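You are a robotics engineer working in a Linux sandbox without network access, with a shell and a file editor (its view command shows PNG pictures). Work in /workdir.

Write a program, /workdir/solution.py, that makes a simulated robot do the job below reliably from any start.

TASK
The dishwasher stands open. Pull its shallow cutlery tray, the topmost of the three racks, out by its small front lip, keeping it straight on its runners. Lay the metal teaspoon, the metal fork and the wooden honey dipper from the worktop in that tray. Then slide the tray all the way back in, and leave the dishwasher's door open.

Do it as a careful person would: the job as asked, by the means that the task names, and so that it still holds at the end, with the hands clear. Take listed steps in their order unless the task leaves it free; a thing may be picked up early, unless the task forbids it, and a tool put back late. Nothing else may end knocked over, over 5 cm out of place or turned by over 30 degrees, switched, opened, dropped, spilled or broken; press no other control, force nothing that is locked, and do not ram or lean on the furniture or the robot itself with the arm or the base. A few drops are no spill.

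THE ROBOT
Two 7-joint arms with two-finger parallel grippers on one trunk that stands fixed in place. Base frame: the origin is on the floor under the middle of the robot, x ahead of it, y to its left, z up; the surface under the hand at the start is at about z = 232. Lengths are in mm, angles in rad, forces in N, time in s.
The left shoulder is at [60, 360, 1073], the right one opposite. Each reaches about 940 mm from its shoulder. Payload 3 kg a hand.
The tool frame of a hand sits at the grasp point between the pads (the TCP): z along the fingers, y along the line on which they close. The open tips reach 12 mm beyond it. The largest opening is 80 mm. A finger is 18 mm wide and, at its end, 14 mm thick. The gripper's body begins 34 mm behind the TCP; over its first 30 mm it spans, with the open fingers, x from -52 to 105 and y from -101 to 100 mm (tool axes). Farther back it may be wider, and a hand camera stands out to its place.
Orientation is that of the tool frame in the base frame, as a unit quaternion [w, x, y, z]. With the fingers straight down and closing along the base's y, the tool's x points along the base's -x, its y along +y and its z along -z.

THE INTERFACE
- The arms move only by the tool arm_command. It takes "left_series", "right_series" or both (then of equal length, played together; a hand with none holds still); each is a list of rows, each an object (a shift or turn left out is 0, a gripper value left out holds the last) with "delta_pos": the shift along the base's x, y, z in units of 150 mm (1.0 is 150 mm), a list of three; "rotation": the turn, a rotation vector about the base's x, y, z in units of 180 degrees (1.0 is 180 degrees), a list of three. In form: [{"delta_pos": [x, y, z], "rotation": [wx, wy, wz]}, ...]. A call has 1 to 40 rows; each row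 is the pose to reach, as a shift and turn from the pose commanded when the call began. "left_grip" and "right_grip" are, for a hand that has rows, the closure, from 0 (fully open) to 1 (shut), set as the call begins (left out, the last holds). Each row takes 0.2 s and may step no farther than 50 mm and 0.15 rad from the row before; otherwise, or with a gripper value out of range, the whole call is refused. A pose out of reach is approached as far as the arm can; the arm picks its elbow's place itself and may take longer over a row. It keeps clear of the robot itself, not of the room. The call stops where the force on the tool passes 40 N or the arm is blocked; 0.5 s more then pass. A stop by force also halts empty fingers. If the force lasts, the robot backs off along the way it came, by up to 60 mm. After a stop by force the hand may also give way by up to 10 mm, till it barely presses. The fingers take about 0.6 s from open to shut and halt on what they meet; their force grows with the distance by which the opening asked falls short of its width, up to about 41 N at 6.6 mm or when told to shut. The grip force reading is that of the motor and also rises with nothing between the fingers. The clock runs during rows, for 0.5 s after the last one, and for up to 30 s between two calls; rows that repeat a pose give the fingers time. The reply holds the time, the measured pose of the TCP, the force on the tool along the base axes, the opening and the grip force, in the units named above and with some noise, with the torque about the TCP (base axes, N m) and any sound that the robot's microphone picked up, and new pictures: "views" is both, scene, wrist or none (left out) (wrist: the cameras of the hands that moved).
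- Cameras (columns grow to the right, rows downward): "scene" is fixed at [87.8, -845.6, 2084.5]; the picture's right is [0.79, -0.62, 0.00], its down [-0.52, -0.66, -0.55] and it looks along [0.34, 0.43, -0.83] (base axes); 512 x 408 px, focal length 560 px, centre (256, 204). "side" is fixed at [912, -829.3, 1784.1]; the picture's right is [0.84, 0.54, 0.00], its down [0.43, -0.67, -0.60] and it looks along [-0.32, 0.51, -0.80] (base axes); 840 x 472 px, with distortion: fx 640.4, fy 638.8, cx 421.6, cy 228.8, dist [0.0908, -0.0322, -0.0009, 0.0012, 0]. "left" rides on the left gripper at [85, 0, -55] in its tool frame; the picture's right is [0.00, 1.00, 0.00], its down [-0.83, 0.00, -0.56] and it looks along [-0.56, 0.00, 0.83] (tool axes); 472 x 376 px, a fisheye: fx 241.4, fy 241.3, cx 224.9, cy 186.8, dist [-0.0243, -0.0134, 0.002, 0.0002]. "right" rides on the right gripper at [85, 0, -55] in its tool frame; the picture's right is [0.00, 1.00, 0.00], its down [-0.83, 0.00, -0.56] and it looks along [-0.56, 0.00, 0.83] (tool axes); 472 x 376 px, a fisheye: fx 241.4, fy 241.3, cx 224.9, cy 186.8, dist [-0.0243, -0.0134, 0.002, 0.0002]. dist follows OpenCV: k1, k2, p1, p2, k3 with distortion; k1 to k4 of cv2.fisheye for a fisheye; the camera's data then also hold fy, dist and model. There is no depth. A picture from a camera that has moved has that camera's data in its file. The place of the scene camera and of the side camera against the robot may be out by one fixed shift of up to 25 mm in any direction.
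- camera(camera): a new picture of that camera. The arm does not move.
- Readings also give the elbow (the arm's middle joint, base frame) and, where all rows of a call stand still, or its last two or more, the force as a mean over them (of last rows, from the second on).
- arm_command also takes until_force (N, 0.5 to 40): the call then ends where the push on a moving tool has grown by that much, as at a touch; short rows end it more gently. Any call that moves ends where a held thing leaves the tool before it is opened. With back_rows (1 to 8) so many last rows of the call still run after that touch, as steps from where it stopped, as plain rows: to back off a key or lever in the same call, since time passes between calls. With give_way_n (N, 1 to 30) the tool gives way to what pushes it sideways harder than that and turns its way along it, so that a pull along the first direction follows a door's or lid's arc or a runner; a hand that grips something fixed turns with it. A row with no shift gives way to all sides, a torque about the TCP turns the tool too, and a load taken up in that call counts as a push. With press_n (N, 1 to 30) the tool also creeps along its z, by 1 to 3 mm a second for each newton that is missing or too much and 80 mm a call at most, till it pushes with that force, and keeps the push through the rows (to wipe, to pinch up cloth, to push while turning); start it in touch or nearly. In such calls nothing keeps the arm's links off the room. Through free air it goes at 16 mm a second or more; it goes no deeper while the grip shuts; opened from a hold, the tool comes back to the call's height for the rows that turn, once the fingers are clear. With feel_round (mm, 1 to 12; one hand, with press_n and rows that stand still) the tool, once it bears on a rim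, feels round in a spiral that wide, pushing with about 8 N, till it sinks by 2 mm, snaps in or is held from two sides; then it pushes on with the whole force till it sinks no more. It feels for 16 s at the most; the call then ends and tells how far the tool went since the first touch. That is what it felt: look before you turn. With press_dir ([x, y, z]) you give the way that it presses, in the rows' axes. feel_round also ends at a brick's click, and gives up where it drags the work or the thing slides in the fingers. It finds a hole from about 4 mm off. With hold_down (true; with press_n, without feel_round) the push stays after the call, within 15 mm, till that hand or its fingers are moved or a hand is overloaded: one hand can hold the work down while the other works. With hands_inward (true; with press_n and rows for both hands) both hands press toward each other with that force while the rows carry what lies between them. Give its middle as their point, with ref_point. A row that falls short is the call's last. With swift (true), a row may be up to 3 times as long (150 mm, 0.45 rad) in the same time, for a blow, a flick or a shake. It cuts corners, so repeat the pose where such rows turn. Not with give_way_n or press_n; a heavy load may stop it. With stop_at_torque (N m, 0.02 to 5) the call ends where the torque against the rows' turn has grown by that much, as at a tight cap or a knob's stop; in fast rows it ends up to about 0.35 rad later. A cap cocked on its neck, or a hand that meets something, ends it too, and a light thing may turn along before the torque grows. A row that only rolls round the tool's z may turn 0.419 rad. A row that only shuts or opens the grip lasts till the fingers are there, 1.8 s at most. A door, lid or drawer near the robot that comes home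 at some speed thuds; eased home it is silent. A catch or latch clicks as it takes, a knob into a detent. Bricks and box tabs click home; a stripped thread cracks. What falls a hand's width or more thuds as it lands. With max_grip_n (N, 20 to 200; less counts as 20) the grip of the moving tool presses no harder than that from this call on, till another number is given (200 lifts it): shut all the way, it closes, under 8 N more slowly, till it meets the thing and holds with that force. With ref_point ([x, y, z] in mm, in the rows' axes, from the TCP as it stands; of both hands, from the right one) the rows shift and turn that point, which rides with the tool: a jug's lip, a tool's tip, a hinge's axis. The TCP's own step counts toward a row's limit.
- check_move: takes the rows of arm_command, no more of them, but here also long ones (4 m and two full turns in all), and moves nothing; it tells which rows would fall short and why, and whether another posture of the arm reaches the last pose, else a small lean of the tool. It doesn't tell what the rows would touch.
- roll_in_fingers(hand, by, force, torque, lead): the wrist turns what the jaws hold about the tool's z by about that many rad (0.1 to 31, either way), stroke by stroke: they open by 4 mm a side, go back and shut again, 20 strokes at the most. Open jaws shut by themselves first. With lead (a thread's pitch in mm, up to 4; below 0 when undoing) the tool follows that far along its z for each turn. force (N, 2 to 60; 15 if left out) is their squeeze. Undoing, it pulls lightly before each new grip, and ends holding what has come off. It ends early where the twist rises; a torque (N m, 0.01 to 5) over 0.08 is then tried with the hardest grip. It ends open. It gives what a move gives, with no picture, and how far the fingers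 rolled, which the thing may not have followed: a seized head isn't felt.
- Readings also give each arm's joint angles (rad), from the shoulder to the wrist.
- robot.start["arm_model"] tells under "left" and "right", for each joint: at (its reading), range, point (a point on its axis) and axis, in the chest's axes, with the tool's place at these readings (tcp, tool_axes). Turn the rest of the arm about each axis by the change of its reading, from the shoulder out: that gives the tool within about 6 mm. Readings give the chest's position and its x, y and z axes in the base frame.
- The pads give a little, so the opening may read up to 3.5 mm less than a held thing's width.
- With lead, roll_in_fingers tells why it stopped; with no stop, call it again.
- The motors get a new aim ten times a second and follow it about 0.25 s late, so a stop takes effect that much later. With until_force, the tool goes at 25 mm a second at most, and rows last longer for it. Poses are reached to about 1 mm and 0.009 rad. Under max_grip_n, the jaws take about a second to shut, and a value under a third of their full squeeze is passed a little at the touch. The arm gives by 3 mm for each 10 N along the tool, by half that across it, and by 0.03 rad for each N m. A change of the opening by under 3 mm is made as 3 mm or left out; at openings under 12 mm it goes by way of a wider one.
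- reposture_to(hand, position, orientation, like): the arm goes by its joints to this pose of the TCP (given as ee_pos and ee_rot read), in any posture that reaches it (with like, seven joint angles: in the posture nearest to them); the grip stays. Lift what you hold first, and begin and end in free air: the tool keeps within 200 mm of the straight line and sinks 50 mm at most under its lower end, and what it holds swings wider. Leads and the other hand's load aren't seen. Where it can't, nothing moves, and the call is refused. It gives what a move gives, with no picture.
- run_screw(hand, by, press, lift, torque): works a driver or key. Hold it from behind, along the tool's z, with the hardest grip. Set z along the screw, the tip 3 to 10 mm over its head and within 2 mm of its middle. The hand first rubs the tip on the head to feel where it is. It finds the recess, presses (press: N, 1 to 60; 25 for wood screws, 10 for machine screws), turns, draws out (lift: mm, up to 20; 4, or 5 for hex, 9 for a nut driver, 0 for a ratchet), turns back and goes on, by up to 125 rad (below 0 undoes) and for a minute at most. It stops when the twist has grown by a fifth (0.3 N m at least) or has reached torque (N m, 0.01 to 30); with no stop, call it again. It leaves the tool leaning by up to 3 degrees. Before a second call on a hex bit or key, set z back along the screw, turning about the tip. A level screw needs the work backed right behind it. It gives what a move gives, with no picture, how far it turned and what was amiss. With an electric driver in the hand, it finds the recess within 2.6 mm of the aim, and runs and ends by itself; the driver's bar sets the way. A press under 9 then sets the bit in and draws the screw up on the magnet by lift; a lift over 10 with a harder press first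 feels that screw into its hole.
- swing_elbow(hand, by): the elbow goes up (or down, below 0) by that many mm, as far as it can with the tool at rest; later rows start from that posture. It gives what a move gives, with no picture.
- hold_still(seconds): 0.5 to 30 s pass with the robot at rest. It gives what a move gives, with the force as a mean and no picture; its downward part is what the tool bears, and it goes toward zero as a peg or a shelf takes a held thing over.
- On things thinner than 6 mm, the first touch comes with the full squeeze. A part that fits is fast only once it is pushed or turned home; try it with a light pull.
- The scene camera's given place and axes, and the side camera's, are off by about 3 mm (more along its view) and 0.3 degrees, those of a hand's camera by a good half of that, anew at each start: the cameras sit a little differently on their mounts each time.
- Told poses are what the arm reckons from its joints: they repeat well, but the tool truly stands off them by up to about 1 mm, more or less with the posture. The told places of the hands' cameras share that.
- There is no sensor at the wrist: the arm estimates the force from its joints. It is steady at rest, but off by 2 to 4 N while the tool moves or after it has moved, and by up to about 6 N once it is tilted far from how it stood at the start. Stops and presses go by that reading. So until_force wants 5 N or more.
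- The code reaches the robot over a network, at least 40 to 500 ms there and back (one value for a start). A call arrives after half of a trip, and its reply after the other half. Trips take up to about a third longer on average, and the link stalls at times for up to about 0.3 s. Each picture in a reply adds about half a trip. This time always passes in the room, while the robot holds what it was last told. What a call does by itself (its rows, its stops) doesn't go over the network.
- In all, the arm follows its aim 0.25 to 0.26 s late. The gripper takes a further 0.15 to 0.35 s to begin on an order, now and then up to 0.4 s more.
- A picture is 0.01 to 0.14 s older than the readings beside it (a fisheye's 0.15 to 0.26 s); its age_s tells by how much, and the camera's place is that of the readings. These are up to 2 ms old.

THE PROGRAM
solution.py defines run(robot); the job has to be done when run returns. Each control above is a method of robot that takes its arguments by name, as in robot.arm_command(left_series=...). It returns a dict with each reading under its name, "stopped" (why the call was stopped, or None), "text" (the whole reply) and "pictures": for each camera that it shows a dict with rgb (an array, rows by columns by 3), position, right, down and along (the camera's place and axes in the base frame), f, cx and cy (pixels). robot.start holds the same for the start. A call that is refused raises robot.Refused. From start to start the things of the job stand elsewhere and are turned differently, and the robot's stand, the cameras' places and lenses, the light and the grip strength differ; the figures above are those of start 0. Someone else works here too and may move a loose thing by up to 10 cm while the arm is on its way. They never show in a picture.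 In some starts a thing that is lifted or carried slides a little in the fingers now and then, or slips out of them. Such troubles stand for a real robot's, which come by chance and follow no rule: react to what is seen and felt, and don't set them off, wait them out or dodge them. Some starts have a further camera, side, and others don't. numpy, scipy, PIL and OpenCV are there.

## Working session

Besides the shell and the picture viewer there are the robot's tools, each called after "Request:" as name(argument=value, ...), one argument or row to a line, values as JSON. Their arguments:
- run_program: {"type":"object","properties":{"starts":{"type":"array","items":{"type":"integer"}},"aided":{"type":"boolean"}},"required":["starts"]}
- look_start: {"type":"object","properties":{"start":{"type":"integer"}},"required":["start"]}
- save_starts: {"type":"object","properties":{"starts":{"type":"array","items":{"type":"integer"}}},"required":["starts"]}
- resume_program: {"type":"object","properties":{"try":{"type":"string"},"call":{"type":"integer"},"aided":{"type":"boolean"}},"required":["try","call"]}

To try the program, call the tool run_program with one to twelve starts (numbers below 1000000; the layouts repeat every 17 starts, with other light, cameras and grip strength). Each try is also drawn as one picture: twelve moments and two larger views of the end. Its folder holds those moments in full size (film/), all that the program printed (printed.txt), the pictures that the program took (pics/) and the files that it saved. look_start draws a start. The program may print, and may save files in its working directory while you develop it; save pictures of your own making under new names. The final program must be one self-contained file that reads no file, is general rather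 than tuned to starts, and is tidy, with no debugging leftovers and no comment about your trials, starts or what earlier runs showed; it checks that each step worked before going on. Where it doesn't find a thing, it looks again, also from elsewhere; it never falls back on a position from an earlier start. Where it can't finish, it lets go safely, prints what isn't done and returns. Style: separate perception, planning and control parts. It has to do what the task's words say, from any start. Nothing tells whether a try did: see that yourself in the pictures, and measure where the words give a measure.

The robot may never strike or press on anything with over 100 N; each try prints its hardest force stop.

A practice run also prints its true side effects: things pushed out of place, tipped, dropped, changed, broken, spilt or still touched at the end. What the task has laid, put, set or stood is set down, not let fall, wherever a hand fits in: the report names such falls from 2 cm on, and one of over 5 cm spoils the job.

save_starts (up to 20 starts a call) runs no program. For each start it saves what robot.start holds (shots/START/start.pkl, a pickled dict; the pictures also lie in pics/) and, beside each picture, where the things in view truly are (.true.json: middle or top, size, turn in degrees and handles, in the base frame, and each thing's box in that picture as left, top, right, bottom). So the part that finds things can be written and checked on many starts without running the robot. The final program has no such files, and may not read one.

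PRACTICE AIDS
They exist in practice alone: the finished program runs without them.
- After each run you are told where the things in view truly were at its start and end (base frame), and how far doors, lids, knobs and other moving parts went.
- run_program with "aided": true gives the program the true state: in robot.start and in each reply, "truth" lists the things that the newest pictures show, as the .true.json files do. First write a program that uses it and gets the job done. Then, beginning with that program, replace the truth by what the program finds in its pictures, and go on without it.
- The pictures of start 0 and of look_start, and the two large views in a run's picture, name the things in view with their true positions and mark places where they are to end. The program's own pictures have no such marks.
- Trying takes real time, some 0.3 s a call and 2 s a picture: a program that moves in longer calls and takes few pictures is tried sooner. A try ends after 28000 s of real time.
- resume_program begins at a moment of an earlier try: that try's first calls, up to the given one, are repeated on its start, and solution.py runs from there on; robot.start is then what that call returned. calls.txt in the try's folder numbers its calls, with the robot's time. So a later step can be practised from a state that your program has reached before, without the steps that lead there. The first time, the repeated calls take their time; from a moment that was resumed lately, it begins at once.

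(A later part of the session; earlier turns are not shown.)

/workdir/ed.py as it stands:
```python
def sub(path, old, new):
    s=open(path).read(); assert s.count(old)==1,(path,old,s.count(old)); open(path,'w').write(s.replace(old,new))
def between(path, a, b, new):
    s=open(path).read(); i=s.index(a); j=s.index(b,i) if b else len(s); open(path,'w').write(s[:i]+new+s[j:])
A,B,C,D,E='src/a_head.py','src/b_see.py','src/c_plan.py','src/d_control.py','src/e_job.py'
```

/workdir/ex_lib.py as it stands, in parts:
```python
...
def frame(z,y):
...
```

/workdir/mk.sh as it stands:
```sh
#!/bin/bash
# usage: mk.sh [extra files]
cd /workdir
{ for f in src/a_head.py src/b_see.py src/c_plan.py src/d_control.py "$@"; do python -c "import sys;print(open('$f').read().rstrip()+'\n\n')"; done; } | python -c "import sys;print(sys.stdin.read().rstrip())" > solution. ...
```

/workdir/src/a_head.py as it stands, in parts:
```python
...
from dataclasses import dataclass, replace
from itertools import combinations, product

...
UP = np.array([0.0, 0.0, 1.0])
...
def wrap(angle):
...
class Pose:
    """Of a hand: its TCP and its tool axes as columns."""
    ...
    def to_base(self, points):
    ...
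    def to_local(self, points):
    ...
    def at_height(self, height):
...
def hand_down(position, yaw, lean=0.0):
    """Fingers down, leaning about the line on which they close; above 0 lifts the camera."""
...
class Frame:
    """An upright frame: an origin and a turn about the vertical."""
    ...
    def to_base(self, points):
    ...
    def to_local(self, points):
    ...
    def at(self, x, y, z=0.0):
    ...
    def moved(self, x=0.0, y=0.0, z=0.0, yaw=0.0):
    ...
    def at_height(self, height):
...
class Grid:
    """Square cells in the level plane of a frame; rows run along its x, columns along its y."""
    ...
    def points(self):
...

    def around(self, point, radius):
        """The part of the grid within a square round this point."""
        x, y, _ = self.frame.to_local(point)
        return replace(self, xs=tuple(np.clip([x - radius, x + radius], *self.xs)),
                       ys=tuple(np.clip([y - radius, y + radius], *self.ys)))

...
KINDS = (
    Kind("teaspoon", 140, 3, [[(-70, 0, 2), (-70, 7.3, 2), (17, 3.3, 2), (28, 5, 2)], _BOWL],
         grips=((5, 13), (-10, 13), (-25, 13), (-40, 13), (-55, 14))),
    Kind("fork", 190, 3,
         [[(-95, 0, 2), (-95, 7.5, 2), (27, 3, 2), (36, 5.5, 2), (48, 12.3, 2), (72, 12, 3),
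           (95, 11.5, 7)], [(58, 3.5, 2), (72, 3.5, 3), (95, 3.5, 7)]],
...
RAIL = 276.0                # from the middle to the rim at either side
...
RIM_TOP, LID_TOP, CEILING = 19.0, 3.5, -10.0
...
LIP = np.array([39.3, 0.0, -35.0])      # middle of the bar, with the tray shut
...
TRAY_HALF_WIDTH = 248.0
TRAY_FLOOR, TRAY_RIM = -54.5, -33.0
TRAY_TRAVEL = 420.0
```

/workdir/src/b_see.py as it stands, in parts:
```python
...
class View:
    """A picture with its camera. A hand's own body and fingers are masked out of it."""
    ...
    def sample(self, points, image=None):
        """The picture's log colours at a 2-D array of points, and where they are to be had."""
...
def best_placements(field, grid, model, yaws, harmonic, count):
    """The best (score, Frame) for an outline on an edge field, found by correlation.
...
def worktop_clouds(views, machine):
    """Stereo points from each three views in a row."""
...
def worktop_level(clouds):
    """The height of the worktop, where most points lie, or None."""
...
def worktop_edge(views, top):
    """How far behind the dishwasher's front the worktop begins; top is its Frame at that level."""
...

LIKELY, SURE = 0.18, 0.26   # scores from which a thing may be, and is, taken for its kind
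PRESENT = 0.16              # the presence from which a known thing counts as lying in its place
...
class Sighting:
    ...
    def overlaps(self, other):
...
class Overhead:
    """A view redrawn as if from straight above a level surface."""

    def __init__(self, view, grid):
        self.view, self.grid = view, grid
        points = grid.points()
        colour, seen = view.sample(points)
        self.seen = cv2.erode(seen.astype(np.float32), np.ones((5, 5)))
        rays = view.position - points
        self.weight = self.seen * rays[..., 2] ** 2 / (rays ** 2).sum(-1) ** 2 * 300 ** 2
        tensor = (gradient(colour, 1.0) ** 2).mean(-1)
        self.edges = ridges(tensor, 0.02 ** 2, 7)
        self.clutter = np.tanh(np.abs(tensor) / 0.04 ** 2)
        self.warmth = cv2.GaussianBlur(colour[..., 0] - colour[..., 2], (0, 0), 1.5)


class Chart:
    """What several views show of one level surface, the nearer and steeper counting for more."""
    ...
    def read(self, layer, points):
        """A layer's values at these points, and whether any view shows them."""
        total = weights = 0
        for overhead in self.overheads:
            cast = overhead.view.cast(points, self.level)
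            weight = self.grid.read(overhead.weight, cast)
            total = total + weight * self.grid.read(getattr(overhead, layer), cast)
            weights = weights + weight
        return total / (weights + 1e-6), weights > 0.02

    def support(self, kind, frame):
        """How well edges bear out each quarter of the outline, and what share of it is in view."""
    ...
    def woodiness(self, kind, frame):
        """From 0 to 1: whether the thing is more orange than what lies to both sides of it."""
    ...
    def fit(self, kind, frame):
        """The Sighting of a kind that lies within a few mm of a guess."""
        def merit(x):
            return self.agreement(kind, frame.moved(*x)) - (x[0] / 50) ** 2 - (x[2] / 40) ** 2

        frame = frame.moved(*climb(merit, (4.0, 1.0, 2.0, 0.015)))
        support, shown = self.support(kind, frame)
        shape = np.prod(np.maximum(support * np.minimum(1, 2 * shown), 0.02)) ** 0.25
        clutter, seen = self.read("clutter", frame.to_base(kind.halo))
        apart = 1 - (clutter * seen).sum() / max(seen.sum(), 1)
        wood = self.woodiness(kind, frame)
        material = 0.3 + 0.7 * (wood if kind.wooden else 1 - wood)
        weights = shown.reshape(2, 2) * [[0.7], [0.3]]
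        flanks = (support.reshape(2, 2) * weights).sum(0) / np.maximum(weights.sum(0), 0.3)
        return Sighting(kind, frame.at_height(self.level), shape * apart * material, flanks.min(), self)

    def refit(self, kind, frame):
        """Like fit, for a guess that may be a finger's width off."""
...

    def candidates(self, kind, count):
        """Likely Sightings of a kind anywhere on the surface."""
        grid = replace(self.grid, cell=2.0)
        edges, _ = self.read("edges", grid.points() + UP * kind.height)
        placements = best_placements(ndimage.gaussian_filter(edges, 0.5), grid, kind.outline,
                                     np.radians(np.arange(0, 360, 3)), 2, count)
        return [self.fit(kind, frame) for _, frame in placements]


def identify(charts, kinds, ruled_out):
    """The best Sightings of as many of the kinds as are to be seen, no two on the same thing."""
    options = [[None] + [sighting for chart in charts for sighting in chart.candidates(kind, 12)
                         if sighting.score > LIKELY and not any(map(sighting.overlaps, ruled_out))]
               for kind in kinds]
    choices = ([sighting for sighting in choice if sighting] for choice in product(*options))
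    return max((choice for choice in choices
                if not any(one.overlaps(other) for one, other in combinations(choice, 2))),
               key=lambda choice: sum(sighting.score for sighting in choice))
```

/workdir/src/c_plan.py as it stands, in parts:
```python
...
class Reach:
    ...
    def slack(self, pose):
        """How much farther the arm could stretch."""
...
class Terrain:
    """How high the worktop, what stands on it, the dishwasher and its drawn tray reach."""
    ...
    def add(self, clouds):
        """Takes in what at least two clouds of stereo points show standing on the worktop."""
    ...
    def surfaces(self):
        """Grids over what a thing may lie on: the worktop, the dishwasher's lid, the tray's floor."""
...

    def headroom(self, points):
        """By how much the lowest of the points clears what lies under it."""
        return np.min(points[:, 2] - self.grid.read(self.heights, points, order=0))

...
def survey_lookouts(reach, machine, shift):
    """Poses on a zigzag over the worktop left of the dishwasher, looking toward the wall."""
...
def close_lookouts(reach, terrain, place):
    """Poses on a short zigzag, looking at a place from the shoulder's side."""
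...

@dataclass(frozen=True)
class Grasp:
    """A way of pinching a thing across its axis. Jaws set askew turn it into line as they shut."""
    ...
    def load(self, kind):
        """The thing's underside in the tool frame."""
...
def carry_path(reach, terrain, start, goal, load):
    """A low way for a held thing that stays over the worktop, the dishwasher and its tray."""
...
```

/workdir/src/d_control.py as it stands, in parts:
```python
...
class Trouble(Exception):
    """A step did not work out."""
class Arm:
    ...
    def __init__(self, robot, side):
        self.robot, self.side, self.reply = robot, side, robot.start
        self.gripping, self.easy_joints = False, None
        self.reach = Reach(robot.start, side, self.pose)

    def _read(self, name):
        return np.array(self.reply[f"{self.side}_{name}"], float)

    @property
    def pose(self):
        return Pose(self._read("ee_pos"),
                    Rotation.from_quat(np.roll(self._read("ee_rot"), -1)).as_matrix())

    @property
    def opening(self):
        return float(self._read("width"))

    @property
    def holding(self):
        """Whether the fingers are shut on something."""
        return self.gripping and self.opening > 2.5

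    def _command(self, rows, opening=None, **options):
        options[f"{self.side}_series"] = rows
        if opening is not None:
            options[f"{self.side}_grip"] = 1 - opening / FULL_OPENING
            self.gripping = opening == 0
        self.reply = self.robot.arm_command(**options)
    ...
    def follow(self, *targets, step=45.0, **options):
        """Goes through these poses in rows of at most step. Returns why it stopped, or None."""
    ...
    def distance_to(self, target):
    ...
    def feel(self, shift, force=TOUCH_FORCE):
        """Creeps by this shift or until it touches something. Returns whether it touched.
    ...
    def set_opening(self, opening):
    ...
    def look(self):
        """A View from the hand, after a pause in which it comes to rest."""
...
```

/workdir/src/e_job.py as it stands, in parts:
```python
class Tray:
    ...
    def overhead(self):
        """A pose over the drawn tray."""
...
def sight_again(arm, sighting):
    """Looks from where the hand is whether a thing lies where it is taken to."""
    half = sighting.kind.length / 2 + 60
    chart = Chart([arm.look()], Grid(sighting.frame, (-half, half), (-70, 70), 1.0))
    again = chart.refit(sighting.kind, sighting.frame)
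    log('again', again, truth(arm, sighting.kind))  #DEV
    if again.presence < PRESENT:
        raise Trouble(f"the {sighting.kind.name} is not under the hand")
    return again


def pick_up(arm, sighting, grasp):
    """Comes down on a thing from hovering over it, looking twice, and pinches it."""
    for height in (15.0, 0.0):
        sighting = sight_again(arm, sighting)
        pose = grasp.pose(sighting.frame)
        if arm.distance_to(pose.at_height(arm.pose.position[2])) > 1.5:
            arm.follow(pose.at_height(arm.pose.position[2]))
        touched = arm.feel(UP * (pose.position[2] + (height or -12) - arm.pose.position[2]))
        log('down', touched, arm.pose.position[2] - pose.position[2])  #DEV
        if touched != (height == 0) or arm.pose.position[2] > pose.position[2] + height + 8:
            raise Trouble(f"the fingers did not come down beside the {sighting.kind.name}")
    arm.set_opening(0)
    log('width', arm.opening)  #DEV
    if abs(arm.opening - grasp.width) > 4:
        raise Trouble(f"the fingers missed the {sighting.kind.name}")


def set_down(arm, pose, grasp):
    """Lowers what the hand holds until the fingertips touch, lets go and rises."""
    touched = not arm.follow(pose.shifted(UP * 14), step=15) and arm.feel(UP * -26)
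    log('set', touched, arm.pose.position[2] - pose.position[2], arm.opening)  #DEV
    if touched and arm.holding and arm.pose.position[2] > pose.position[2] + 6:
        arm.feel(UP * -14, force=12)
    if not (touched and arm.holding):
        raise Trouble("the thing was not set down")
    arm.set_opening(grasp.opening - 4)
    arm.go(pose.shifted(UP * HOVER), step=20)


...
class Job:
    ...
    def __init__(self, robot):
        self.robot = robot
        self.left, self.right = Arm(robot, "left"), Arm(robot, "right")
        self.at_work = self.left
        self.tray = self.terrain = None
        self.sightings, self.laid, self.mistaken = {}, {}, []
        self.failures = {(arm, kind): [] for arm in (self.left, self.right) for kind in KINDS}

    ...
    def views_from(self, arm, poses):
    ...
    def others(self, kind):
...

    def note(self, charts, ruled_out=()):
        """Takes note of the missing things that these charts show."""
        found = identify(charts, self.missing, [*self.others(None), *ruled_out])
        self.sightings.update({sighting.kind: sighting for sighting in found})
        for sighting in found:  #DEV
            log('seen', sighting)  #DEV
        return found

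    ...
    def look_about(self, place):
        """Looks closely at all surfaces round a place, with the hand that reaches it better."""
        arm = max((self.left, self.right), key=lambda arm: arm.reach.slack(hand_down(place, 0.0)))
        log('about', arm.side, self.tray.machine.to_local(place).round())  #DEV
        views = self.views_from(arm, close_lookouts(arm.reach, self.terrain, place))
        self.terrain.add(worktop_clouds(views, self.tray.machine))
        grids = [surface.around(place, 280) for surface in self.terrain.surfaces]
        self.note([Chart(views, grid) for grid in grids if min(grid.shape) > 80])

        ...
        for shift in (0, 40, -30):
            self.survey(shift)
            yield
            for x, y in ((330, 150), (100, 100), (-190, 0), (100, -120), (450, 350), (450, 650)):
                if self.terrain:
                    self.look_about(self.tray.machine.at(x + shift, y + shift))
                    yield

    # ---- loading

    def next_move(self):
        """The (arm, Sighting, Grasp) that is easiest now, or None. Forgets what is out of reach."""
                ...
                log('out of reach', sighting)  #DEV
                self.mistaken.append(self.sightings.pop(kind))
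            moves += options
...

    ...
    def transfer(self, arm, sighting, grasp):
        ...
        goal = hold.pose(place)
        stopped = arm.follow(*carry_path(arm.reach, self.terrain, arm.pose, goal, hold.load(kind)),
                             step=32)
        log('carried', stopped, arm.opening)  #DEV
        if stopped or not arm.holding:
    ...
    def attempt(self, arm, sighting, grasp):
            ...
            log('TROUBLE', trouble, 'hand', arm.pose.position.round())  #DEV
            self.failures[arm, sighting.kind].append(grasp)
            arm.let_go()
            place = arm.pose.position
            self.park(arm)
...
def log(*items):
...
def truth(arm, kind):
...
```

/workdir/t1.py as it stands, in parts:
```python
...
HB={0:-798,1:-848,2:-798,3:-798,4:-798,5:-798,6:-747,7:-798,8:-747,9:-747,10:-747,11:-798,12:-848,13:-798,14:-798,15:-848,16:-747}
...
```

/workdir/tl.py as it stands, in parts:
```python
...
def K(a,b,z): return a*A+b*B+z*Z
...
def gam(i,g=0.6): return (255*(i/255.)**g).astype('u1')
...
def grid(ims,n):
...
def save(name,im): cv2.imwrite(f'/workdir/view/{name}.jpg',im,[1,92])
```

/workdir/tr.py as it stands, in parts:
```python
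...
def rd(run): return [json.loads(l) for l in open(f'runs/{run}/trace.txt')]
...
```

```bash
cd /workdir && python - <<'EOF'
from tr import *
import glob,re,collections
for d in ('021_start41','021_start44','021_start47'):
    T=rd(d)
    for i,r in enumerate(T):
        if r['stop'] and 'left the tool' in r['stop']:
            for x in T[i-2:i+1]: print(d,x['t'],np.round(x['p']),x['w'],np.round(x['f'],1),x['by'][:2],(x['stop'] or '')[:30])
C=collections.Counter()
for f in glob.glob('runs/01[4-9]*/log.txt')+glob.glob('runs/02*/log.txt'):
    mv=None
    for l in open(f):
        if l.startswith('move'): mv=l.split()
        if l.startswith('carried'):
            lean=[w for w in mv if re.fullmatch(r'l-?\d+',w)][0]
            C[mv[2],lean,'left the tool' in l]+=1
print(sorted(C.items()))
EOF
grep -B6 "left the tool" runs/015_start35/log.txt | grep move
```

```text
021_start41 161.8 [695. 173. 911.] 33.1 [ 1.9 -0.6  1.7] ['feel', 'pick_up'] stopped in row 5 (right hand):
021_start41 163.3 [695. 173. 911.] 13.0 [ 1.6 -0.2  1.3] ['pick_up', 'transfer'] 
021_start41 168.4 [ 698. -165.  944.] 0.0 [1.4 3.5 0. ] ['transfer', 'attempt'] stopped in row 20 (right hand)
021_start44 97.8 [690. 147. 911.] 32.8 [-0.4  1.1  0.6] ['feel', 'pick_up'] stopped in row 4 (right hand):
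021_start44 99.1 [690. 148. 911.] 13.0 [-0.7  1.4  0.6] ['pick_up', 'transfer'] 
021_start44 102.7 [ 670. -130.  894.] 0.0 [-0.2  0.6 -0.5] ['transfer', 'attempt'] stopped in row 16 (right hand)
021_start47 187.3 [647. 220. 911.] 6.7 [ 0.  -1.1  2.9] ['pick_up', 'transfer'] 
021_start47 192.1 [ 705. -160.  910.] 6.7 [0.6 0.9 0.2] ['transfer', 'attempt'] 
021_start47 193.5 [ 688. -204.  853.] 0.0 [2.4 0.1 2. ] ['transfer', 'attempt'] stopped in row 4 (right hand):
[(('left', 'l-8', False), 3), (('left', 'l0', False), 13), (('right', 'l-15', False), 3), (('right', 'l-15', True), 2), (('right', 'l-8', False), 16), (('right', 'l0', False), 25), (('right', 'l0', True), 1), (('right', 'l22', False), 10), (('right', 'l22', True), 1), (('right', 'l30', False), 2), (('right', 'l8', False), 1)]
move 0.7 right fork u0 f0 l0
```

```bash
cd /workdir && cat > t11.py <<'EOF'
from tb import *
from tr import rd
def looks(run):
    """groups of pictures taken by views_from"""
    T=[r for r in rd(run) if r['by'][0]!='x']
    out=[]
    for f in sorted(glob.glob(f'runs/{run}/pics/*.png')):
        if os.path.basename(f).startswith('000'): continue
        p=load(f); side='left' if 'left' in f else 'right'
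        best=min((r for r in T if r['side']==side),key=lambda r:np.linalg.norm(np.array(r['p'])+np.array(r['R'])@[85,0,-55]-p['position'])+(0 if r['by'][0] in('views_from','sight_again','_sight','find_dishwasher') else .5))
        out.append((f,p,best))
    return out
def view(p,r): return View(p,Pose(np.array(r['p']),np.array(r['R'])),r['w'])
def machine(s): return Frame(K(240,HB[s%17],790),np.pi/4)
if __name__=='__main__':
    ims=[]
    for run in ('021_start41','021_start44','021_start47'):
        L=[(f,p,r) for f,p,r in looks(run) if r['by'][1]=='look_about' and r['side']=='right'][-4:]
        s=int(run.split('start')[1]); te=Terrain(machine(s),897.,247.)
        views=[view(p,r) for f,p,r in L]
        ims.append(gam(cv2.imread(L[1][0]),.7))
        for g in te.surfaces:
            ch=Chart(views,g.around(machine(s).at(130,200),280))
            for k in KINDS:
                c=sorted(ch.candidates(k,12),key=lambda c:-c.score)[:2]
                print(run,int(ch.level),k.name[:5],[(machine(s).to_local(x.frame.origin)[:2].round().tolist(),round(float(x.score),2),round(float(x.presence),2)) for x in c if x.score>.08])
    save('a',tl.grid(ims,3))
EOF
python t11.py | grep -v "\[\]$"
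```

```text
021_start41 897 teasp [([254.0, 278.0], 0.16, 0.19), ([250.0, 373.0], 0.15, 0.26)]
021_start41 897 fork [([250.0, 296.0], 0.26, 0.25), ([247.0, 253.0], 0.21, 0.16)]
021_start41 793 teasp [([148.0, 178.0], 0.23, 0.43), ([30.0, 34.0], 0.13, 0.15)]
021_start41 793 fork [([141.0, 182.0], 0.23, 0.35), ([30.0, 16.0], 0.16, 0.16)]
021_start41 735 teasp [([-95.0, 75.0], 0.1, 0.08), ([-11.0, 151.0], 0.1, 0.18)]
021_start41 735 fork [([1.0, -51.0], 0.14, 0.14), ([-11.0, 188.0], 0.12, 0.18)]
021_start41 735 honey [([-137.0, 25.0], 0.14, 0.33)]
021_start44 897 teasp [([246.0, 388.0], 0.14, 0.24), ([353.0, 425.0], 0.14, 0.44)]
021_start44 897 fork [([180.0, 111.0], 0.15, 0.19), ([173.0, 144.0], 0.15, 0.19)]
021_start44 793 teasp [([137.0, 187.0], 0.31, 0.55), ([25.0, 68.0], 0.13, 0.16)]
021_start44 793 fork [([26.0, 14.0], 0.16, 0.18), ([25.0, 3.0], 0.15, 0.17)]
021_start44 735 teasp [([-101.0, -17.0], 0.09, 0.08), ([-87.0, -44.0], 0.09, 0.12)]
021_start44 735 fork [([-4.0, 69.0], 0.09, 0.13), ([-5.0, 14.0], 0.08, 0.14)]
021_start47 897 teasp [([249.0, 410.0], 0.16, 0.26), ([250.0, 312.0], 0.16, 0.16)]
021_start47 897 fork [([249.0, 303.0], 0.24, 0.2), ([249.0, 227.0], 0.17, 0.11)]
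021_start47 793 teasp [([187.0, 294.0], 0.15, 0.22), ([29.0, 31.0], 0.12, 0.14)]
021_start47 793 fork [([148.0, 298.0], 0.14, 0.17), ([25.0, 18.0], 0.14, 0.24)]
021_start47 793 honey [([107.0, 176.0], 0.3, 0.61), ([67.0, 170.0], 0.09, 0.51)]
021_start47 735 teasp [([6.0, 153.0], 0.1, 0.19), ([-95.0, 50.0], 0.09, 0.1)]
021_start47 735 fork [([-137.0, 23.0], 0.13, 0.44), ([5.0, 52.0], 0.1, 0.18)]
021_start47 735 honey [([-134.0, -21.0], 0.11, 0.26)]
```

View /workdir/view/a.jpg

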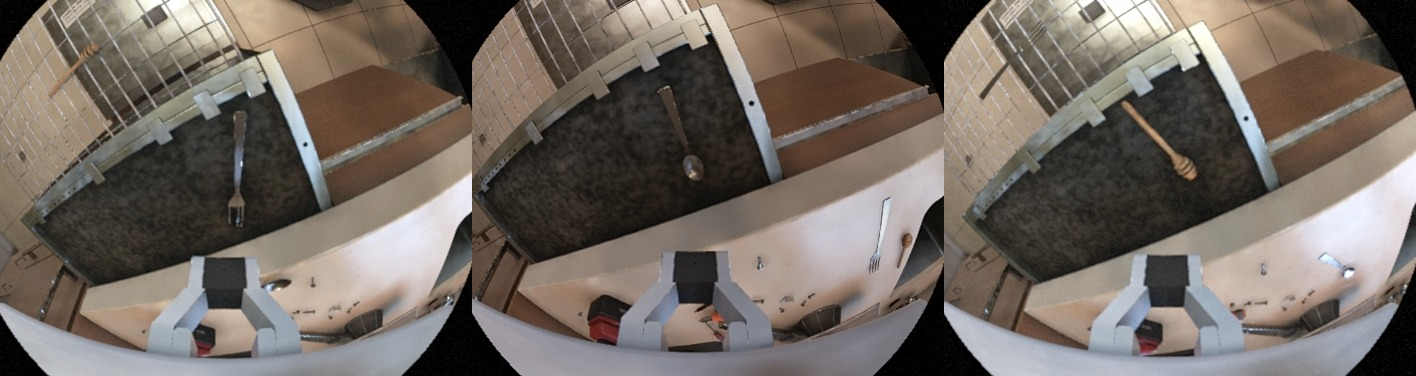

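```bash
cd /workdir && cat > t12.py <<'EOF'
from t11 import *
def parts(x):
    su,sh=x.chart.support(x.kind,x.frame); cl,sn=x.chart.read('clutter',x.frame.to_base(x.kind.halo))
    return su,sh,'apart %.2f'%(1-(cl*sn).sum()/max(sn.sum(),1)),'wood %.2f'%x.chart.woodiness(x.kind,x.frame)
ims=[]
for run,ki,T in (('021_start41',1,(704,-166,17)),('021_start44',0,(665,-126,38)),('021_start47',2,(685,-193,55))):
    L=[(f,p,r) for f,p,r in looks(run) if r['by'][1]=='look_about' and r['side']=='right'][-4:]
    s=int(run.split('start')[1]); te=Terrain(machine(s),897.,247.)
    views=[view(p,r) for f,p,r in L]
    g=te.surfaces[1].around(machine(s).at(130,200),170)
    fr=Frame(np.array([T[0],T[1],793.5]),np.radians(T[2]))
    ch=Chart(views,g); x=ch.refit(KINDS[ki],fr); print(run,'%.2f'%x.score,*parts(x))
    for v in views:
        y=Chart([v],g).refit(KINDS[ki],fr); print('    %.2f'%y.score,*parts(y),fr.to_local(y.frame.origin).round(1))
    e,_=ch.read('edges',g.points()); c,_=ch.read('clutter',g.points())
    col=np.exp(views[1].sample(g.points())[0])-16
    ims+= [np.hstack([gam(np.clip(col,0,255).astype('u1'))[:,:,::-1]]+[cv2.cvtColor((np.clip(a,0,1)*255).astype('u1'),cv2.COLOR_GRAY2BGR) for a in (np.abs(e),c)])]
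save('a',np.vstack(ims))
EOF
python t12.py
```

```text
021_start41 0.23 [0.35 0.49 0.37 0.33] [1. 1. 1. 1.] apart 0.61 wood 0.00
    0.15 [0.09 0.43 0.29 0.37] [1. 1. 1. 1.] apart 0.62 wood 0.00 [-0.6  0.2  0. ]
    0.27 [0.43 0.49 0.32 0.39] [1. 1. 1. 1.] apart 0.59 wood 0.00 [-0.6 -0.9  0. ]
    0.27 [0.66 0.28 0.41 0.3 ] [1. 1. 1. 1.] apart 0.58 wood 0.00 [ 0.2 -1.1  0. ]
021_start44 0.31 [0.54 0.59 0.56 0.58] [1. 1. 1. 1.] apart 0.55 wood 0.00
    0.16 [0.29 0.41 0.56 0.59] [1. 1. 1. 1.] apart 0.56 wood 0.48 [-4. -1.  0.]
    0.32 [0.52 0.57 0.61 0.64] [1. 1. 1. 1.] apart 0.56 wood 0.02 [-3.7 -1.   0. ]
    0.34 [0.61 0.66 0.57 0.55] [1. 1. 1. 1.] apart 0.55 wood 0.00 [-4.9 -1.2  0. ]
    0.32 [0.63 0.65 0.51 0.49] [1. 1. 1. 1.] apart 0.52 wood 0.00 [-4.8 -1.4  0. ]
021_start47 0.30 [0.69 0.75 0.34 0.44] [1. 1. 1. 1.] apart 0.54 wood 1.00
    0.33 [0.66 0.73 0.43 0.41] [1. 1. 1. 1.] apart 0.61 wood 1.00 [-1.2 -0.9  0. ]
    0.34 [0.73 0.77 0.44 0.52] [1. 1. 1. 1.] apart 0.56 wood 1.00 [-1.1 -0.9  0. ]
    0.29 [0.76 0.68 0.45 0.4 ] [1. 1. 1. 1.] apart 0.53 wood 1.00 [ 0.5 -1.4  0. ]
    0.33 [0.77 0.84 0.32 0.4 ] [1. 1. 1. 1.] apart 0.53 wood 1.00 [-1. -1.  0.]
```

View /workdir/view/a.jpg

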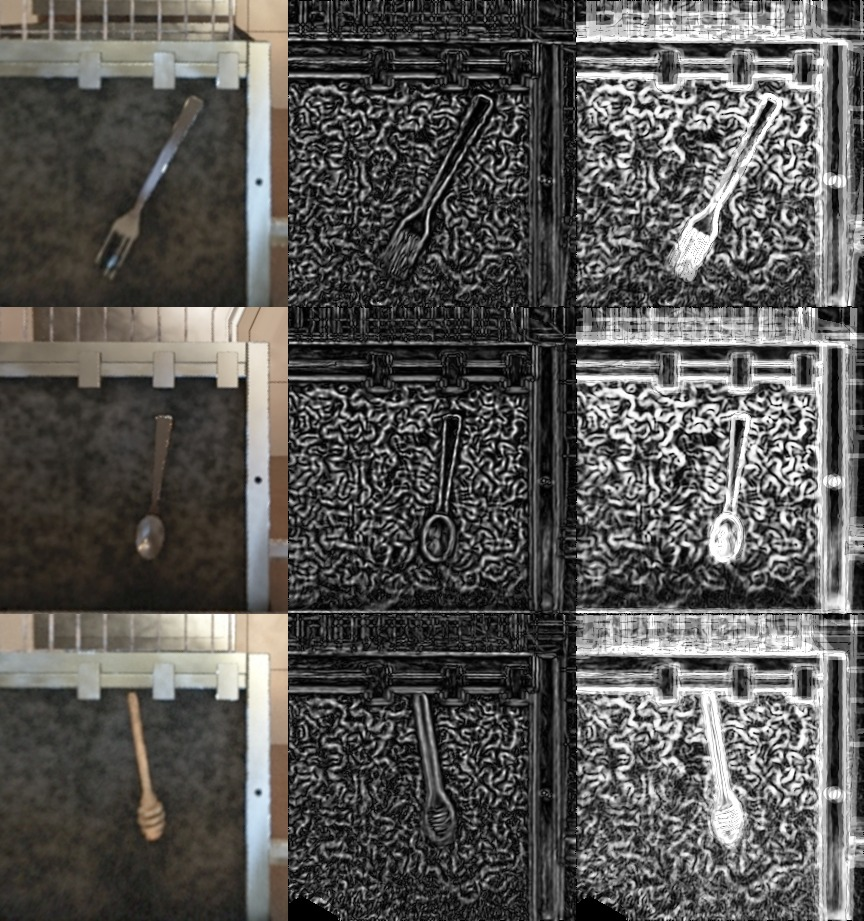

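```bash
cd /workdir && python - <<'EOF'
from ed import *
sub(A,'''    def around(self, point, radius):''','''    def contains(self, point):
        x, y, z = self.frame.to_local(point)
        return self.xs[0] < x < self.xs[1] and self.ys[0] < y < self.ys[1] and abs(z) < 25

    def widened(self, margin):
        return replace(self, xs=(self.xs[0] - margin, self.xs[1] + margin),
                       ys=(self.ys[0] - margin, self.ys[1] + margin))

    def around(self, point, radius):''')
sub(B,'''        self.clutter = np.tanh(np.abs(tensor) / 0.04 ** 2)
''','''        plain = np.abs(tensor)[(self.seen > 0) & inner]
        grain = np.median(plain) if len(plain) else 0
        self.clutter = np.tanh(np.abs(tensor) / max(0.04 ** 2, 10 * grain))
''')
sub(B,'''    def __init__(self, view, grid):
        self.view, self.grid = view, grid
        points = grid.points()
''','''    MARGIN = 100

    def __init__(self, view, area):
        self.view, self.grid = view, area.widened(self.MARGIN * area.cell)
        points = self.grid.points()
        inner = np.zeros(self.grid.shape, bool)
        inner[self.MARGIN:-self.MARGIN, self.MARGIN:-self.MARGIN] = True
''')
sub(B,'''    """A view redrawn as if from straight above a level surface."""

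    MARGIN''','''    """A view redrawn as if from straight above an area of a level surface, with a margin."""
    MARGIN''')
sub(B,'''            weight = self.grid.read(overhead.weight, cast)
            total = total + weight * self.grid.read(getattr(overhead, layer), cast)''','''            weight = overhead.grid.read(overhead.weight, cast)
            total = total + weight * overhead.grid.read(getattr(overhead, layer), cast)''')
between(B,'    def candidates(','def identify(','''    def candidates(self, kind, count):
        """Likely Sightings of a kind whose middle lies in the charted area."""
        grid = replace(self.grid.widened(Overhead.MARGIN), cell=2.0)
        edges, _ = self.read("edges", grid.points() + UP * kind.height)
        placements = best_placements(ndimage.gaussian_filter(edges, 0.5), grid, kind.outline,
                                     np.radians(np.arange(0, 360, 3)), 2, 4 * count)
        frames = [frame for _, frame in placements if self.grid.contains(frame.origin)]
        return [self.fit(kind, frame) for frame in frames[:count]]


''')
between(C,'''    @property
    def surfaces(self):''','    def headroom(','''    @property
    def surfaces(self):
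        """Grids over what a thing may lie on: the worktop, the dishwasher's lid, the tray's floor."""
        machine, tray = self.machine, TRAY_HALF_WIDTH
        return (Grid(machine.at_height(self.level), (self.edge + 10, 750), (-200, 800), 1.0),
                Grid(machine.moved(z=LID_TOP), (5, self.edge + 20), (-RAIL, RAIL), 1.0),
                Grid(machine.moved(z=TRAY_FLOOR), (LIP[0] - TRAY_TRAVEL, 10), (-tray, tray), 1.0))

    def bears(self, point):
        return any(surface.contains(point) for surface in self.surfaces)

''')
sub(E,'''        grids = [surface.around(place, 280) for surface in self.terrain.surfaces]
        self.note([Chart(views, grid) for grid in grids if min(grid.shape) > 80])''','''        areas = [surface.around(place, 200) for surface in self.terrain.surfaces]
        self.note([Chart(views, area) for area in areas if min(area.shape) > 0])''')
sub(E,'''    half = sighting.kind.length / 2 + 60
    chart = Chart([arm.look()], Grid(sighting.frame, (-half, half), (-70, 70), 1.0))''','''    chart = Chart([arm.look()], Grid(sighting.frame, (-70, 70), (-50, 50), 1.0))''')
EOF
cat > t13.py <<'EOF'
from t11 import *
for run in ('021_start41','021_start44','021_start47'):
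    L=[(f,p,r) for f,p,r in looks(run) if r['by'][1]=='look_about' and r['side']=='right'][-4:]
    s=int(run.split('start')[1]); te=Terrain(machine(s),897.,247.)
    views=[view(p,r) for f,p,r in L]
    for g in te.surfaces:
        ch=Chart(views,g.around(machine(s).at(40,150),220))
        for k in KINDS:
            c=sorted(ch.candidates(k,12),key=lambda c:-c.score)[:2]
            print(run,int(ch.level),k.name[:5],[(machine(s).to_local(x.frame.origin)[:2].round().tolist(),round(float(x.score),2),round(float(x.presence),2)) for x in c if x.score>.15])
EOF
python t13.py | grep -v "\[\]$"
```

```text
021_start41 793 teasp [([148.0, 178.0], 0.35, 0.43), ([30.0, 34.0], 0.18, 0.15)]
021_start41 793 fork [([141.0, 182.0], 0.33, 0.35), ([24.0, -25.0], 0.21, 0.27)]
021_start41 735 teasp [([-163.0, 48.0], 0.17, 0.21), ([-140.0, 72.0], 0.17, 0.21)]
021_start41 735 fork [([1.0, -51.0], 0.18, 0.12), ([-11.0, 189.0], 0.16, 0.17)]
021_start41 735 honey [([-137.0, 25.0], 0.26, 0.33)]
021_start44 793 teasp [([137.0, 187.0], 0.47, 0.55), ([25.0, 68.0], 0.17, 0.16)]
021_start44 793 fork [([25.0, -20.0], 0.21, 0.17), ([25.0, -0.0], 0.21, 0.19)]
021_start44 735 teasp [([-122.0, 48.0], 0.16, 0.2)]
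021_start44 735 fork [([-170.0, -17.0], 0.22, 0.17), ([-114.0, -18.0], 0.18, 0.14)]
021_start47 793 teasp [([29.0, 38.0], 0.18, 0.14), ([42.0, 91.0], 0.16, 0.22)]
021_start47 793 fork [([29.0, 5.0], 0.2, 0.19), ([29.0, -65.0], 0.2, 0.15)]
021_start47 793 honey [([107.0, 176.0], 0.47, 0.61), ([71.0, 170.0], 0.16, 0.5)]
021_start47 735 teasp [([-160.0, 23.0], 0.16, 0.16), ([-150.0, 45.0], 0.16, 0.19)]
021_start47 735 fork [([-137.0, 23.0], 0.26, 0.44), ([-95.0, 23.0], 0.17, 0.18)]
```

```bash
cd /workdir && nproc && cat > t14.py <<'EOF'
from t11 import *
from multiprocessing import Pool
cv2.setNumThreads(1)
def one(d):
    s=int(d.split('start')[1]); T=truth(s)
    lv=[l.split() for l in open(d+'/log.txt') if l.startswith('survey')][0]; n=int(lv[1]); level=float(lv[2])
    fs=sorted(glob.glob(d+'/pics/*_left.png'))[1:1+n]
    views=[mk(load(f),0) for f in fs]
    te=Terrain(machine(s),level,247.); ch=Chart(views,te.surfaces[0])
    true={k:Sighting(k,Frame(np.array(T[NAMES[k.name]]['centre'],float),np.radians(T[NAMES[k.name]]['yaw'])),1,1,None) for k in KINDS}
    out=f'{s:4d} L{s%17:2d}'
    for k in KINDS:
        c=ch.candidates(k,12)
        good=[x for x in c if np.linalg.norm(x.frame.origin[:2]-true[k].frame.origin[:2])<15 and abs(wrap(x.frame.yaw-true[k].frame.yaw))<.2]
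        bad=[x for x in c if not any(x.overlaps(t) for t in true.values())]
        f=lambda x:'%.2f/%.2f'%(x.score,x.presence)
        b=max(bad,key=lambda x:x.score,default=None)
        out+=' | '+(f(max(good,key=lambda x:x.score)) if good else '  none   ')+' x '+(f(b)+'@%d,%d'%tuple(machine(s).to_local(b.frame.origin)[:2]) if b else '')
    return out
if __name__=='__main__':
    ds=sorted(sum((glob.glob(f'runs/{a}_start*') for a in sys.argv[1:]),[]))
    with Pool(4) as p: print('\n'.join(p.map(one,ds)))
EOF
grep -o '"name.*' shots/0/pics/000_left.true.json | head -c 300; time python t14.py 015 021
```

```text
2
"name": "teaspoon", "centre": [664.0, 274.0, 901.0], "size": [140.0, 28.0, 8.0], "yaw": -125.0, "tilt": 0, "foot_top_z": [897.0, 905.0], "box": [311, 111, 373, 173]}, {"name": "table fork", "centre": [690.0, 109.0, 901.0], "size": [190.0, 25.0, 8.0], "yaw": -150.0, "tilt": 0, "foot_top_z": [897.0, 9  35 L 1 | 0.45/0.53 x 0.26/0.25@585,-58 | 0.52/0.61 x 0.23/0.18@616,67 | 0.29/0.33 x 0.04/0.22@574,-41
  36 L 2 | 0.36/0.59 x 0.23/0.12@705,56 | 0.43/0.50 x 0.24/0.19@722,634 | 0.28/0.37 x 0.04/0.27@621,-170
  37 L 3 | 0.46/0.55 x 0.16/0.10@591,-27 | 0.49/0.51 x 0.22/0.18@579,-88 | 0.33/0.35 x 0.04/0.29@572,-136
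  38 L 4 | 0.31/0.63 x 0.16/0.16@514,162 | 0.47/0.56 x 0.19/0.14@725,636 | 0.29/0.34 x 0.04/0.18@721,593
  39 L 5 | 0.51/0.61 x 0.21/0.25@704,635 | 0.48/0.47 x 0.25/0.28@697,643 | 0.26/0.33 x 0.03/0.24@679,574
  40 L 6 | 0.38/0.53 x 0.27/0.36@590,-167 | 0.48/0.58 x 0.24/0.29@432,-94 | 0.34/0.41 x 0.06/0.26@575,-148
  41 L 7 | 0.48/0.62 x 0.23/0.09@588,-116 | 0.47/0.56 x 0.24/0.28@695,637 | 0.32/0.38 x 0.07/0.25@577,-101
  42 L 8 | 0.46/0.53 x 0.17/0.21@524,150 | 0.47/0.56 x 0.23/0.20@729,637 | 0.38/0.37 x 0.06/0.50@378,-39
  41 L 7 | 0.47/0.63 x 0.20/0.30@705,612 | 0.45/0.56 x 0.26/0.30@695,643 | 0.32/0.35 x 0.05/0.27@577,-99
  43 L 9 | 0.54/0.63 x 0.20/0.10@737,61 | 0.49/0.57 x 0.24/0.21@724,670 | 0.34/0.34 x 0.07/0.51@378,-41
  44 L10 | 0.49/0.53 x 0.21/0.29@519,153 | 0.48/0.56 x 0.26/0.18@708,69 | 0.42/0.47 x 0.06/0.41@364,-44
  45 L11 | 0.43/0.50 x 0.19/0.20@514,160 | 0.47/0.55 x 0.26/0.37@683,637 | 0.31/0.38 x 0.04/0.26@537,129
  46 L12 | 0.48/0.61 x 0.25/0.43@521,144 | 0.49/0.49 x 0.24/0.17@584,-87 | 0.38/0.41 x 0.07/0.33@572,-119
  47 L13 | 0.41/0.53 x 0.23/0.29@704,616 | 0.47/0.57 x 0.27/0.15@583,-94 | 0.38/0.40 x 0.04/0.21@578,47
real	0m27.759s
user	0m52.391s
sys	0m1.562s
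```

```bash
cd /workdir && python - <<'EOF'
from ed import *
sub(B,"material = 0.3 + 0.7 * (wood if kind.wooden else 1 - wood)","material = 0.3 + (1.1 * wood if kind.wooden else 0.7 * (1 - wood))")
sub(B,"LIKELY, SURE = 0.18, 0.26 ","LIKELY, SURE = 0.18, 0.30 ")
between(B,'def identify(',None,'''def identify(charts, kinds, credit):
    """Sightings of as many of the kinds as have any credit, no two on the same thing."""
    options = [[None] + [sighting for chart in charts for sighting in chart.candidates(kind, 12)
                         if credit(sighting)] for kind in kinds]
    choices = ([sighting for sighting in choice if sighting] for choice in product(*options))
    return max((choice for choice in choices
                if not any(one.overlaps(other) for one, other in combinations(choice, 2))),
               key=lambda choice: sum(map(credit, choice)))
''')
between(E,'    def note(self','    # ---- loading','''    def note(self, charts, standard):
        """Takes note of the missing things that these charts show at least so well."""
        def credit(sighting):
            if sighting.score < standard or any(map(sighting.overlaps, self.others(sighting.kind))):
                return 0
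            doubts = sum(other.kind is sighting.kind and other.overlaps(sighting)
                         for other in self.in_vain)
            score = sighting.score * 0.88 ** doubts
            return score * (score >= standard)

        found = identify(charts, self.missing, cache(credit))
        self.sightings.update({sighting.kind: sighting for sighting in found})
        for sighting in found:  #DEV
            log('seen', sighting)  #DEV
        return found

    def survey(self, shift):
        """Looks over the worktop with the left hand, and more closely at what is doubtful."""
        machine = self.tray.machine
        views = self.views_from(self.left, survey_lookouts(self.left.reach, machine, shift))
        clouds = worktop_clouds(views, machine)
        if not self.terrain:
            level = worktop_level(clouds)
            if level is None:
                return
            self.terrain = Terrain(machine, level, worktop_edge(views, machine.at_height(level)))
        self.terrain.add(clouds)
        log('survey', len(views), self.terrain.level, self.terrain.edge)  #DEV
        for sighting in self.note([Chart(views, self.terrain.surfaces[0])], LIKELY):
            if sighting.score < SURE:
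                del self.sightings[sighting.kind]
                self.look_about(sighting.frame.origin)
                if sighting.kind in self.missing:
                    self.in_vain.append(sighting)

    def look_about(self, place):
        """Looks closely at all surfaces round a place, with the hand that reaches it better."""
        arm = max((self.left, self.right), key=lambda arm: arm.reach.slack(hand_down(place, 0.0)))
        log('about', arm.side, self.tray.machine.to_local(place).round())  #DEV
        views = self.views_from(arm, close_lookouts(arm.reach, self.terrain, place))
        self.terrain.add(worktop_clouds(views, self.tray.machine))
        areas = [surface.around(place, 200) for surface in self.terrain.surfaces]
        self.note([Chart(views, area) for area in areas if min(area.shape) > 0], self.standard)

    def searches(self):
        """Yields after each of a series of looks that go round all places, from new angles each time."""
        for self.standard, shift in ((self.standard, 0), (0.22, 40), (LIKELY, -30)):
            self.survey(shift)
            yield
            for x, y in ((330, 150), (100, 100), (-190, 0), (100, -120), (450, 350), (450, 650)):
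                if self.terrain:
                    self.look_about(self.tray.machine.at(x + shift, y + shift))
                    yield

''')
sub(E,"self.sightings, self.laid, self.mistaken = {}, {}, []","self.sightings, self.laid, self.in_vain = {}, {}, []\n        self.standard = 0.26    # the score that a close look has to give; it drops as the search goes on")
sub(E,"self.mistaken.append(self.sightings.pop(kind))","self.in_vain.append(self.sightings.pop(kind))")
sub(E,'''            self.failures[arm, sighting.kind].append(grasp)
''','''            self.failures[arm, sighting.kind].append(grasp)
            self.in_vain.append(sighting)
''')
sub(A,"from itertools","from functools import cache\nfrom itertools")
sub(B,'''@dataclass(frozen=True)
class Sighting:''','''@dataclass(frozen=True, eq=False)
class Sighting:''')
between(E,'def pick_up(','def set_down(','''def pick_up(arm, sighting, grasp):
    """Comes down on a thing from hovering over it, looking twice, and pinches it."""
    name = sighting.kind.name
    for height in (20, -12):
        sighting = sight_again(arm, sighting)
        pose = grasp.pose(sighting.frame)
        if arm.distance_to(pose.at_height(arm.pose.position[2])) > 1.5:
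            arm.follow(pose.at_height(arm.pose.position[2]))
        touched = arm.feel(UP * (pose.position[2] + height - arm.pose.position[2]))
        log('down', touched, arm.pose.position[2] - pose.position[2])  #DEV
        if touched != (height < 0):
            raise Trouble(f"the fingers did not come down beside the {name}")
    arm.set_opening(0)
    log('width', arm.opening)  #DEV
    if abs(arm.opening - grasp.width) > 4:
        raise Trouble(f"the fingers missed the {name}")


''')
sub(E,'''        stopped = arm.follow(*carry_path(arm.reach, self.terrain, arm.pose, goal, hold.load(kind)),
                             step=32)
''','''        path = carry_path(arm.reach, self.terrain, arm.pose, goal, hold.load(kind))
        path = inject(self, arm, kind, path)  #DEV
        stopped = arm.follow(*path, step=32)
''')
open(E,'a').write('''

DROPS = []


def inject(job, arm, kind, path):
    done = job.__dict__.setdefault('dropped', [])
    if not DROPS or arm is job.left or kind in done:
        return path
    x = DROPS[(3 * (int(job.robot.start['right_ee_pos'][0]) % DROP_MOD) + len(done)) % len(DROPS)]
    done.append(kind)
    cut = [pose for pose in path if job.tray.machine.to_local(pose.position)[0] > x]
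    arm.follow(*cut, step=32)
    arm.set_opening(35); arm.set_opening(0)
    log('TROUBLE drop', kind.name, job.tray.machine.to_local(arm.pose.position).round())
    return [arm.pose]
''')
EOF
echo 'DROPS=[215,20,-70]; DROP_MOD=1' > /tmp/x.py; ./mk.sh src/e_job.py /tmp/x.py && python -c "import solution"; python --version
```

```text
Python 3.13.15
```

Request:
run_program(
  starts=[48,50],
  aided=true,
)

```text
start 48: the program ran to its end; ended at 1059 s after 534 calls; force stops 0; side effects: table fork was dropped, not set down; picture: runs/022_start48/film.png
truly, at the start (base frame, mm): teaspoon middle [751.0, 94.0, 901.0], turned 2.0 degrees; table fork middle [700.0, 177.0, 901.0], turned 45.0 degrees; honey dipper middle [593.0, 181.0, 909.0], turned -129.0 degrees; panel clip middle [878.0, 97.0, 903.0], turned 5.0 degrees; stubby orange screwdriver middle [946.0, -10.0, 908.0], turned -37.0 degrees; driver bit middle [931.0, -42.0, 900.0], turned -17.0 degrees; dishwasher filter middle [955.0, 295.0, 956.0], turned -33.0 degrees; drill chuck middle [1049.0, -91.0, 1097.0], turned to 0.0 degrees (shut 0.0, open 360.0)
truly, at the end (base frame, mm): dishwasher cutlery rack middle [934.0, -194.0, 734.0], slid to 0.0 (shut 0.0, open 420.0); teaspoon middle [688.0, -210.0, 739.0], turned -58.0 degrees; table fork middle [711.0, -256.0, 749.0], turned -48.0 degrees; honey dipper middle [950.0, -155.0, 745.0], turned -71.0 degrees
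truly, parts that move: drill chuck turns from 0 (shut) to 360 (open) degrees: 0 at the start, 0 to 0 on the way, 0 at the end; dishwasher cutlery rack slides from 0 (shut) to 420 (open) mm: 0 at the start, 0 to 420 on the way, 0 at the end; dishwasher upper rack slides from 0 (shut) to 420 (open) mm: 0 at the start, 0 to 0 on the way, 0 at the end; upper spray arm turns from 0 (shut) to 360 (open) degrees: 0 at the start, 0 to 0 on the way, 0 at the end; drill battery catch turns from 0 (shut) to 10 (open) degrees: -0 at the start, -0 to -0 on the way, -0 at the end; tap lever turns from 0 (shut) to 60 (open) degrees: -0 at the start, -0 to -0 on the way, -0 at the end; kitchen tap spout turns from -52 (shut) to 42 (open) degrees: -46 at the start, -46 to -46 on the way, -46 at the end; drill trigger slides from 0 (shut) to 8 (open) mm: -0 at the start, -0 to -0 on the way, -0 at the end
TROUBLE the honey dipper did not arrive hand [720. -75. 942.]
TROUBLE the teaspoon did not arrive hand [ 661. -276.  854.]
TROUBLE the fork did not arrive hand [ 628. -378.  854.]
TROUBLE the fork is not under the hand hand [ 793. -414.  882.]
TROUBLE the fork is not under the hand hand [ 830. -437.  882.]
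TROUBLE the fork is not under the hand hand [ 823. -118.  972.]
TROUBLE the fork is not under the hand hand [730. -34. 974.]
TROUBLE the fork is not under the hand hand [ 807. -426.  882.]
TROUBLE the teaspoon is not under the hand hand [ 824. -110.  978.]
TROUBLE the fork is not under the hand hand [ 580. -166.  882.]
TROUBLE the fingers missed the fork hand [ 468. -290.  749.]
TROUBLE the fork is not under the hand hand [ 382. -394.  829.]
TROUBLE the fork is not under the hand hand [ 473. -500.  830.]
TROUBLE the teaspoon is not under the hand hand [ 550. -374.  829.]
TROUBLE the teaspoon is not under the hand hand [ 507. -558.  830.]
TROUBLE the teaspoon is not under the hand hand [ 462. -649.  830.]
TROUBLE the fork is not under the hand hand [ 728. -335.  882.]
TROUBLE the fingers did not come down beside the teaspoon hand [ 476. -670.  775.]
TROUBLE the fork is not under the hand hand [ 618. -563.  829.]
Not done: laying the teaspoon in the tray.
Not done: laying the fork in the tray.

start 50: the program ran to its end; ended at 1238 s after 591 calls; force stops 0; side effects: none; picture: runs/022_start50/film.png
truly, at the start (base frame, mm): teaspoon middle [703.0, 61.0, 901.0], turned -107.0 degrees; table fork middle [665.0, 212.0, 901.0], turned 45.0 degrees; honey dipper middle [642.0, 263.0, 909.0], turned 52.0 degrees; panel clip middle [843.0, 132.0, 903.0], turned 5.0 degrees
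truly, at the end (base frame, mm): dishwasher cutlery rack middle [898.0, -159.0, 734.0], slid to 0.0 (shut 0.0, open 420.0); teaspoon middle [830.0, -195.0, 738.0], turned 135.0 degrees; table fork middle [821.0, -20.0, 739.0], turned -103.0 degrees; honey dipper middle [866.0, -151.0, 742.0], turned -43.0 degrees
truly, parts that move: drill direction switch slides from -5 (shut) to 5 (open) mm: 5 at the start, 5 to 5 on the way, 5 at the end; dishwasher cutlery rack slides from 0 (shut) to 420 (open) mm: 0 at the start, 0 to 420 on the way, 0 at the end; dishwasher upper rack slides from 0 (shut) to 420 (open) mm: 0 at the start, 0 to 0 on the way, 0 at the end; upper spray arm turns from 0 (shut) to 360 (open) degrees: 0 at the start, 0 to 0 on the way, 0 at the end; drill chuck turns from 0 (shut) to 360 (open) degrees: 0 at the start, 0 to 0 on the way, 0 at the end; drill trigger slides from 0 (shut) to 8 (open) mm: -0 at the start, -0 to -0 on the way, -0 at the end; drill battery catch turns from 0 (shut) to 10 (open) degrees: -0 at the start, -0 to -0 on the way, -0 at the end; tap lever turns from 0 (shut) to 60 (open) degrees: -0 at the start, -0 to -0 on the way, -0 at the end
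TROUBLE the teaspoon did not arrive hand [690. -40. 945.]
TROUBLE the fork did not arrive hand [ 630. -262.  853.]
TROUBLE the honey dipper did not arrive hand [ 612. -365.  805.]
TROUBLE the fork is not under the hand hand [ 802. -418.  881.]
TROUBLE the fingers missed the honey dipper hand [ 598. -347.  763.]
TROUBLE the fork is not under the hand hand [ 789. -404.  880.]
TROUBLE the fingers missed the honey dipper hand [ 593. -347.  763.]
TROUBLE the fingers missed the honey dipper hand [ 580. -331.  760.]
TROUBLE the teaspoon is not under the hand hand [ 766. -397.  826.]
TROUBLE the fork is not under the hand hand [675. 581. 971.]
TROUBLE the fork is not under the hand hand [709. 673. 931.]
TROUBLE the fork is not under the hand hand [ 545. -128.  881.]
TROUBLE the fork did not arrive hand [ 634. -280.  851.]
TROUBLE the fork is not under the hand hand [ 640. -268.  826.]
TROUBLE the fork did not arrive hand [ 550. -412.  846.]
TROUBLE the fork is not under the hand hand [ 788. -396.  881.]
TROUBLE the fork is not under the hand hand [ 781. -402.  882.]
Not done: laying the fork in the tray.
```

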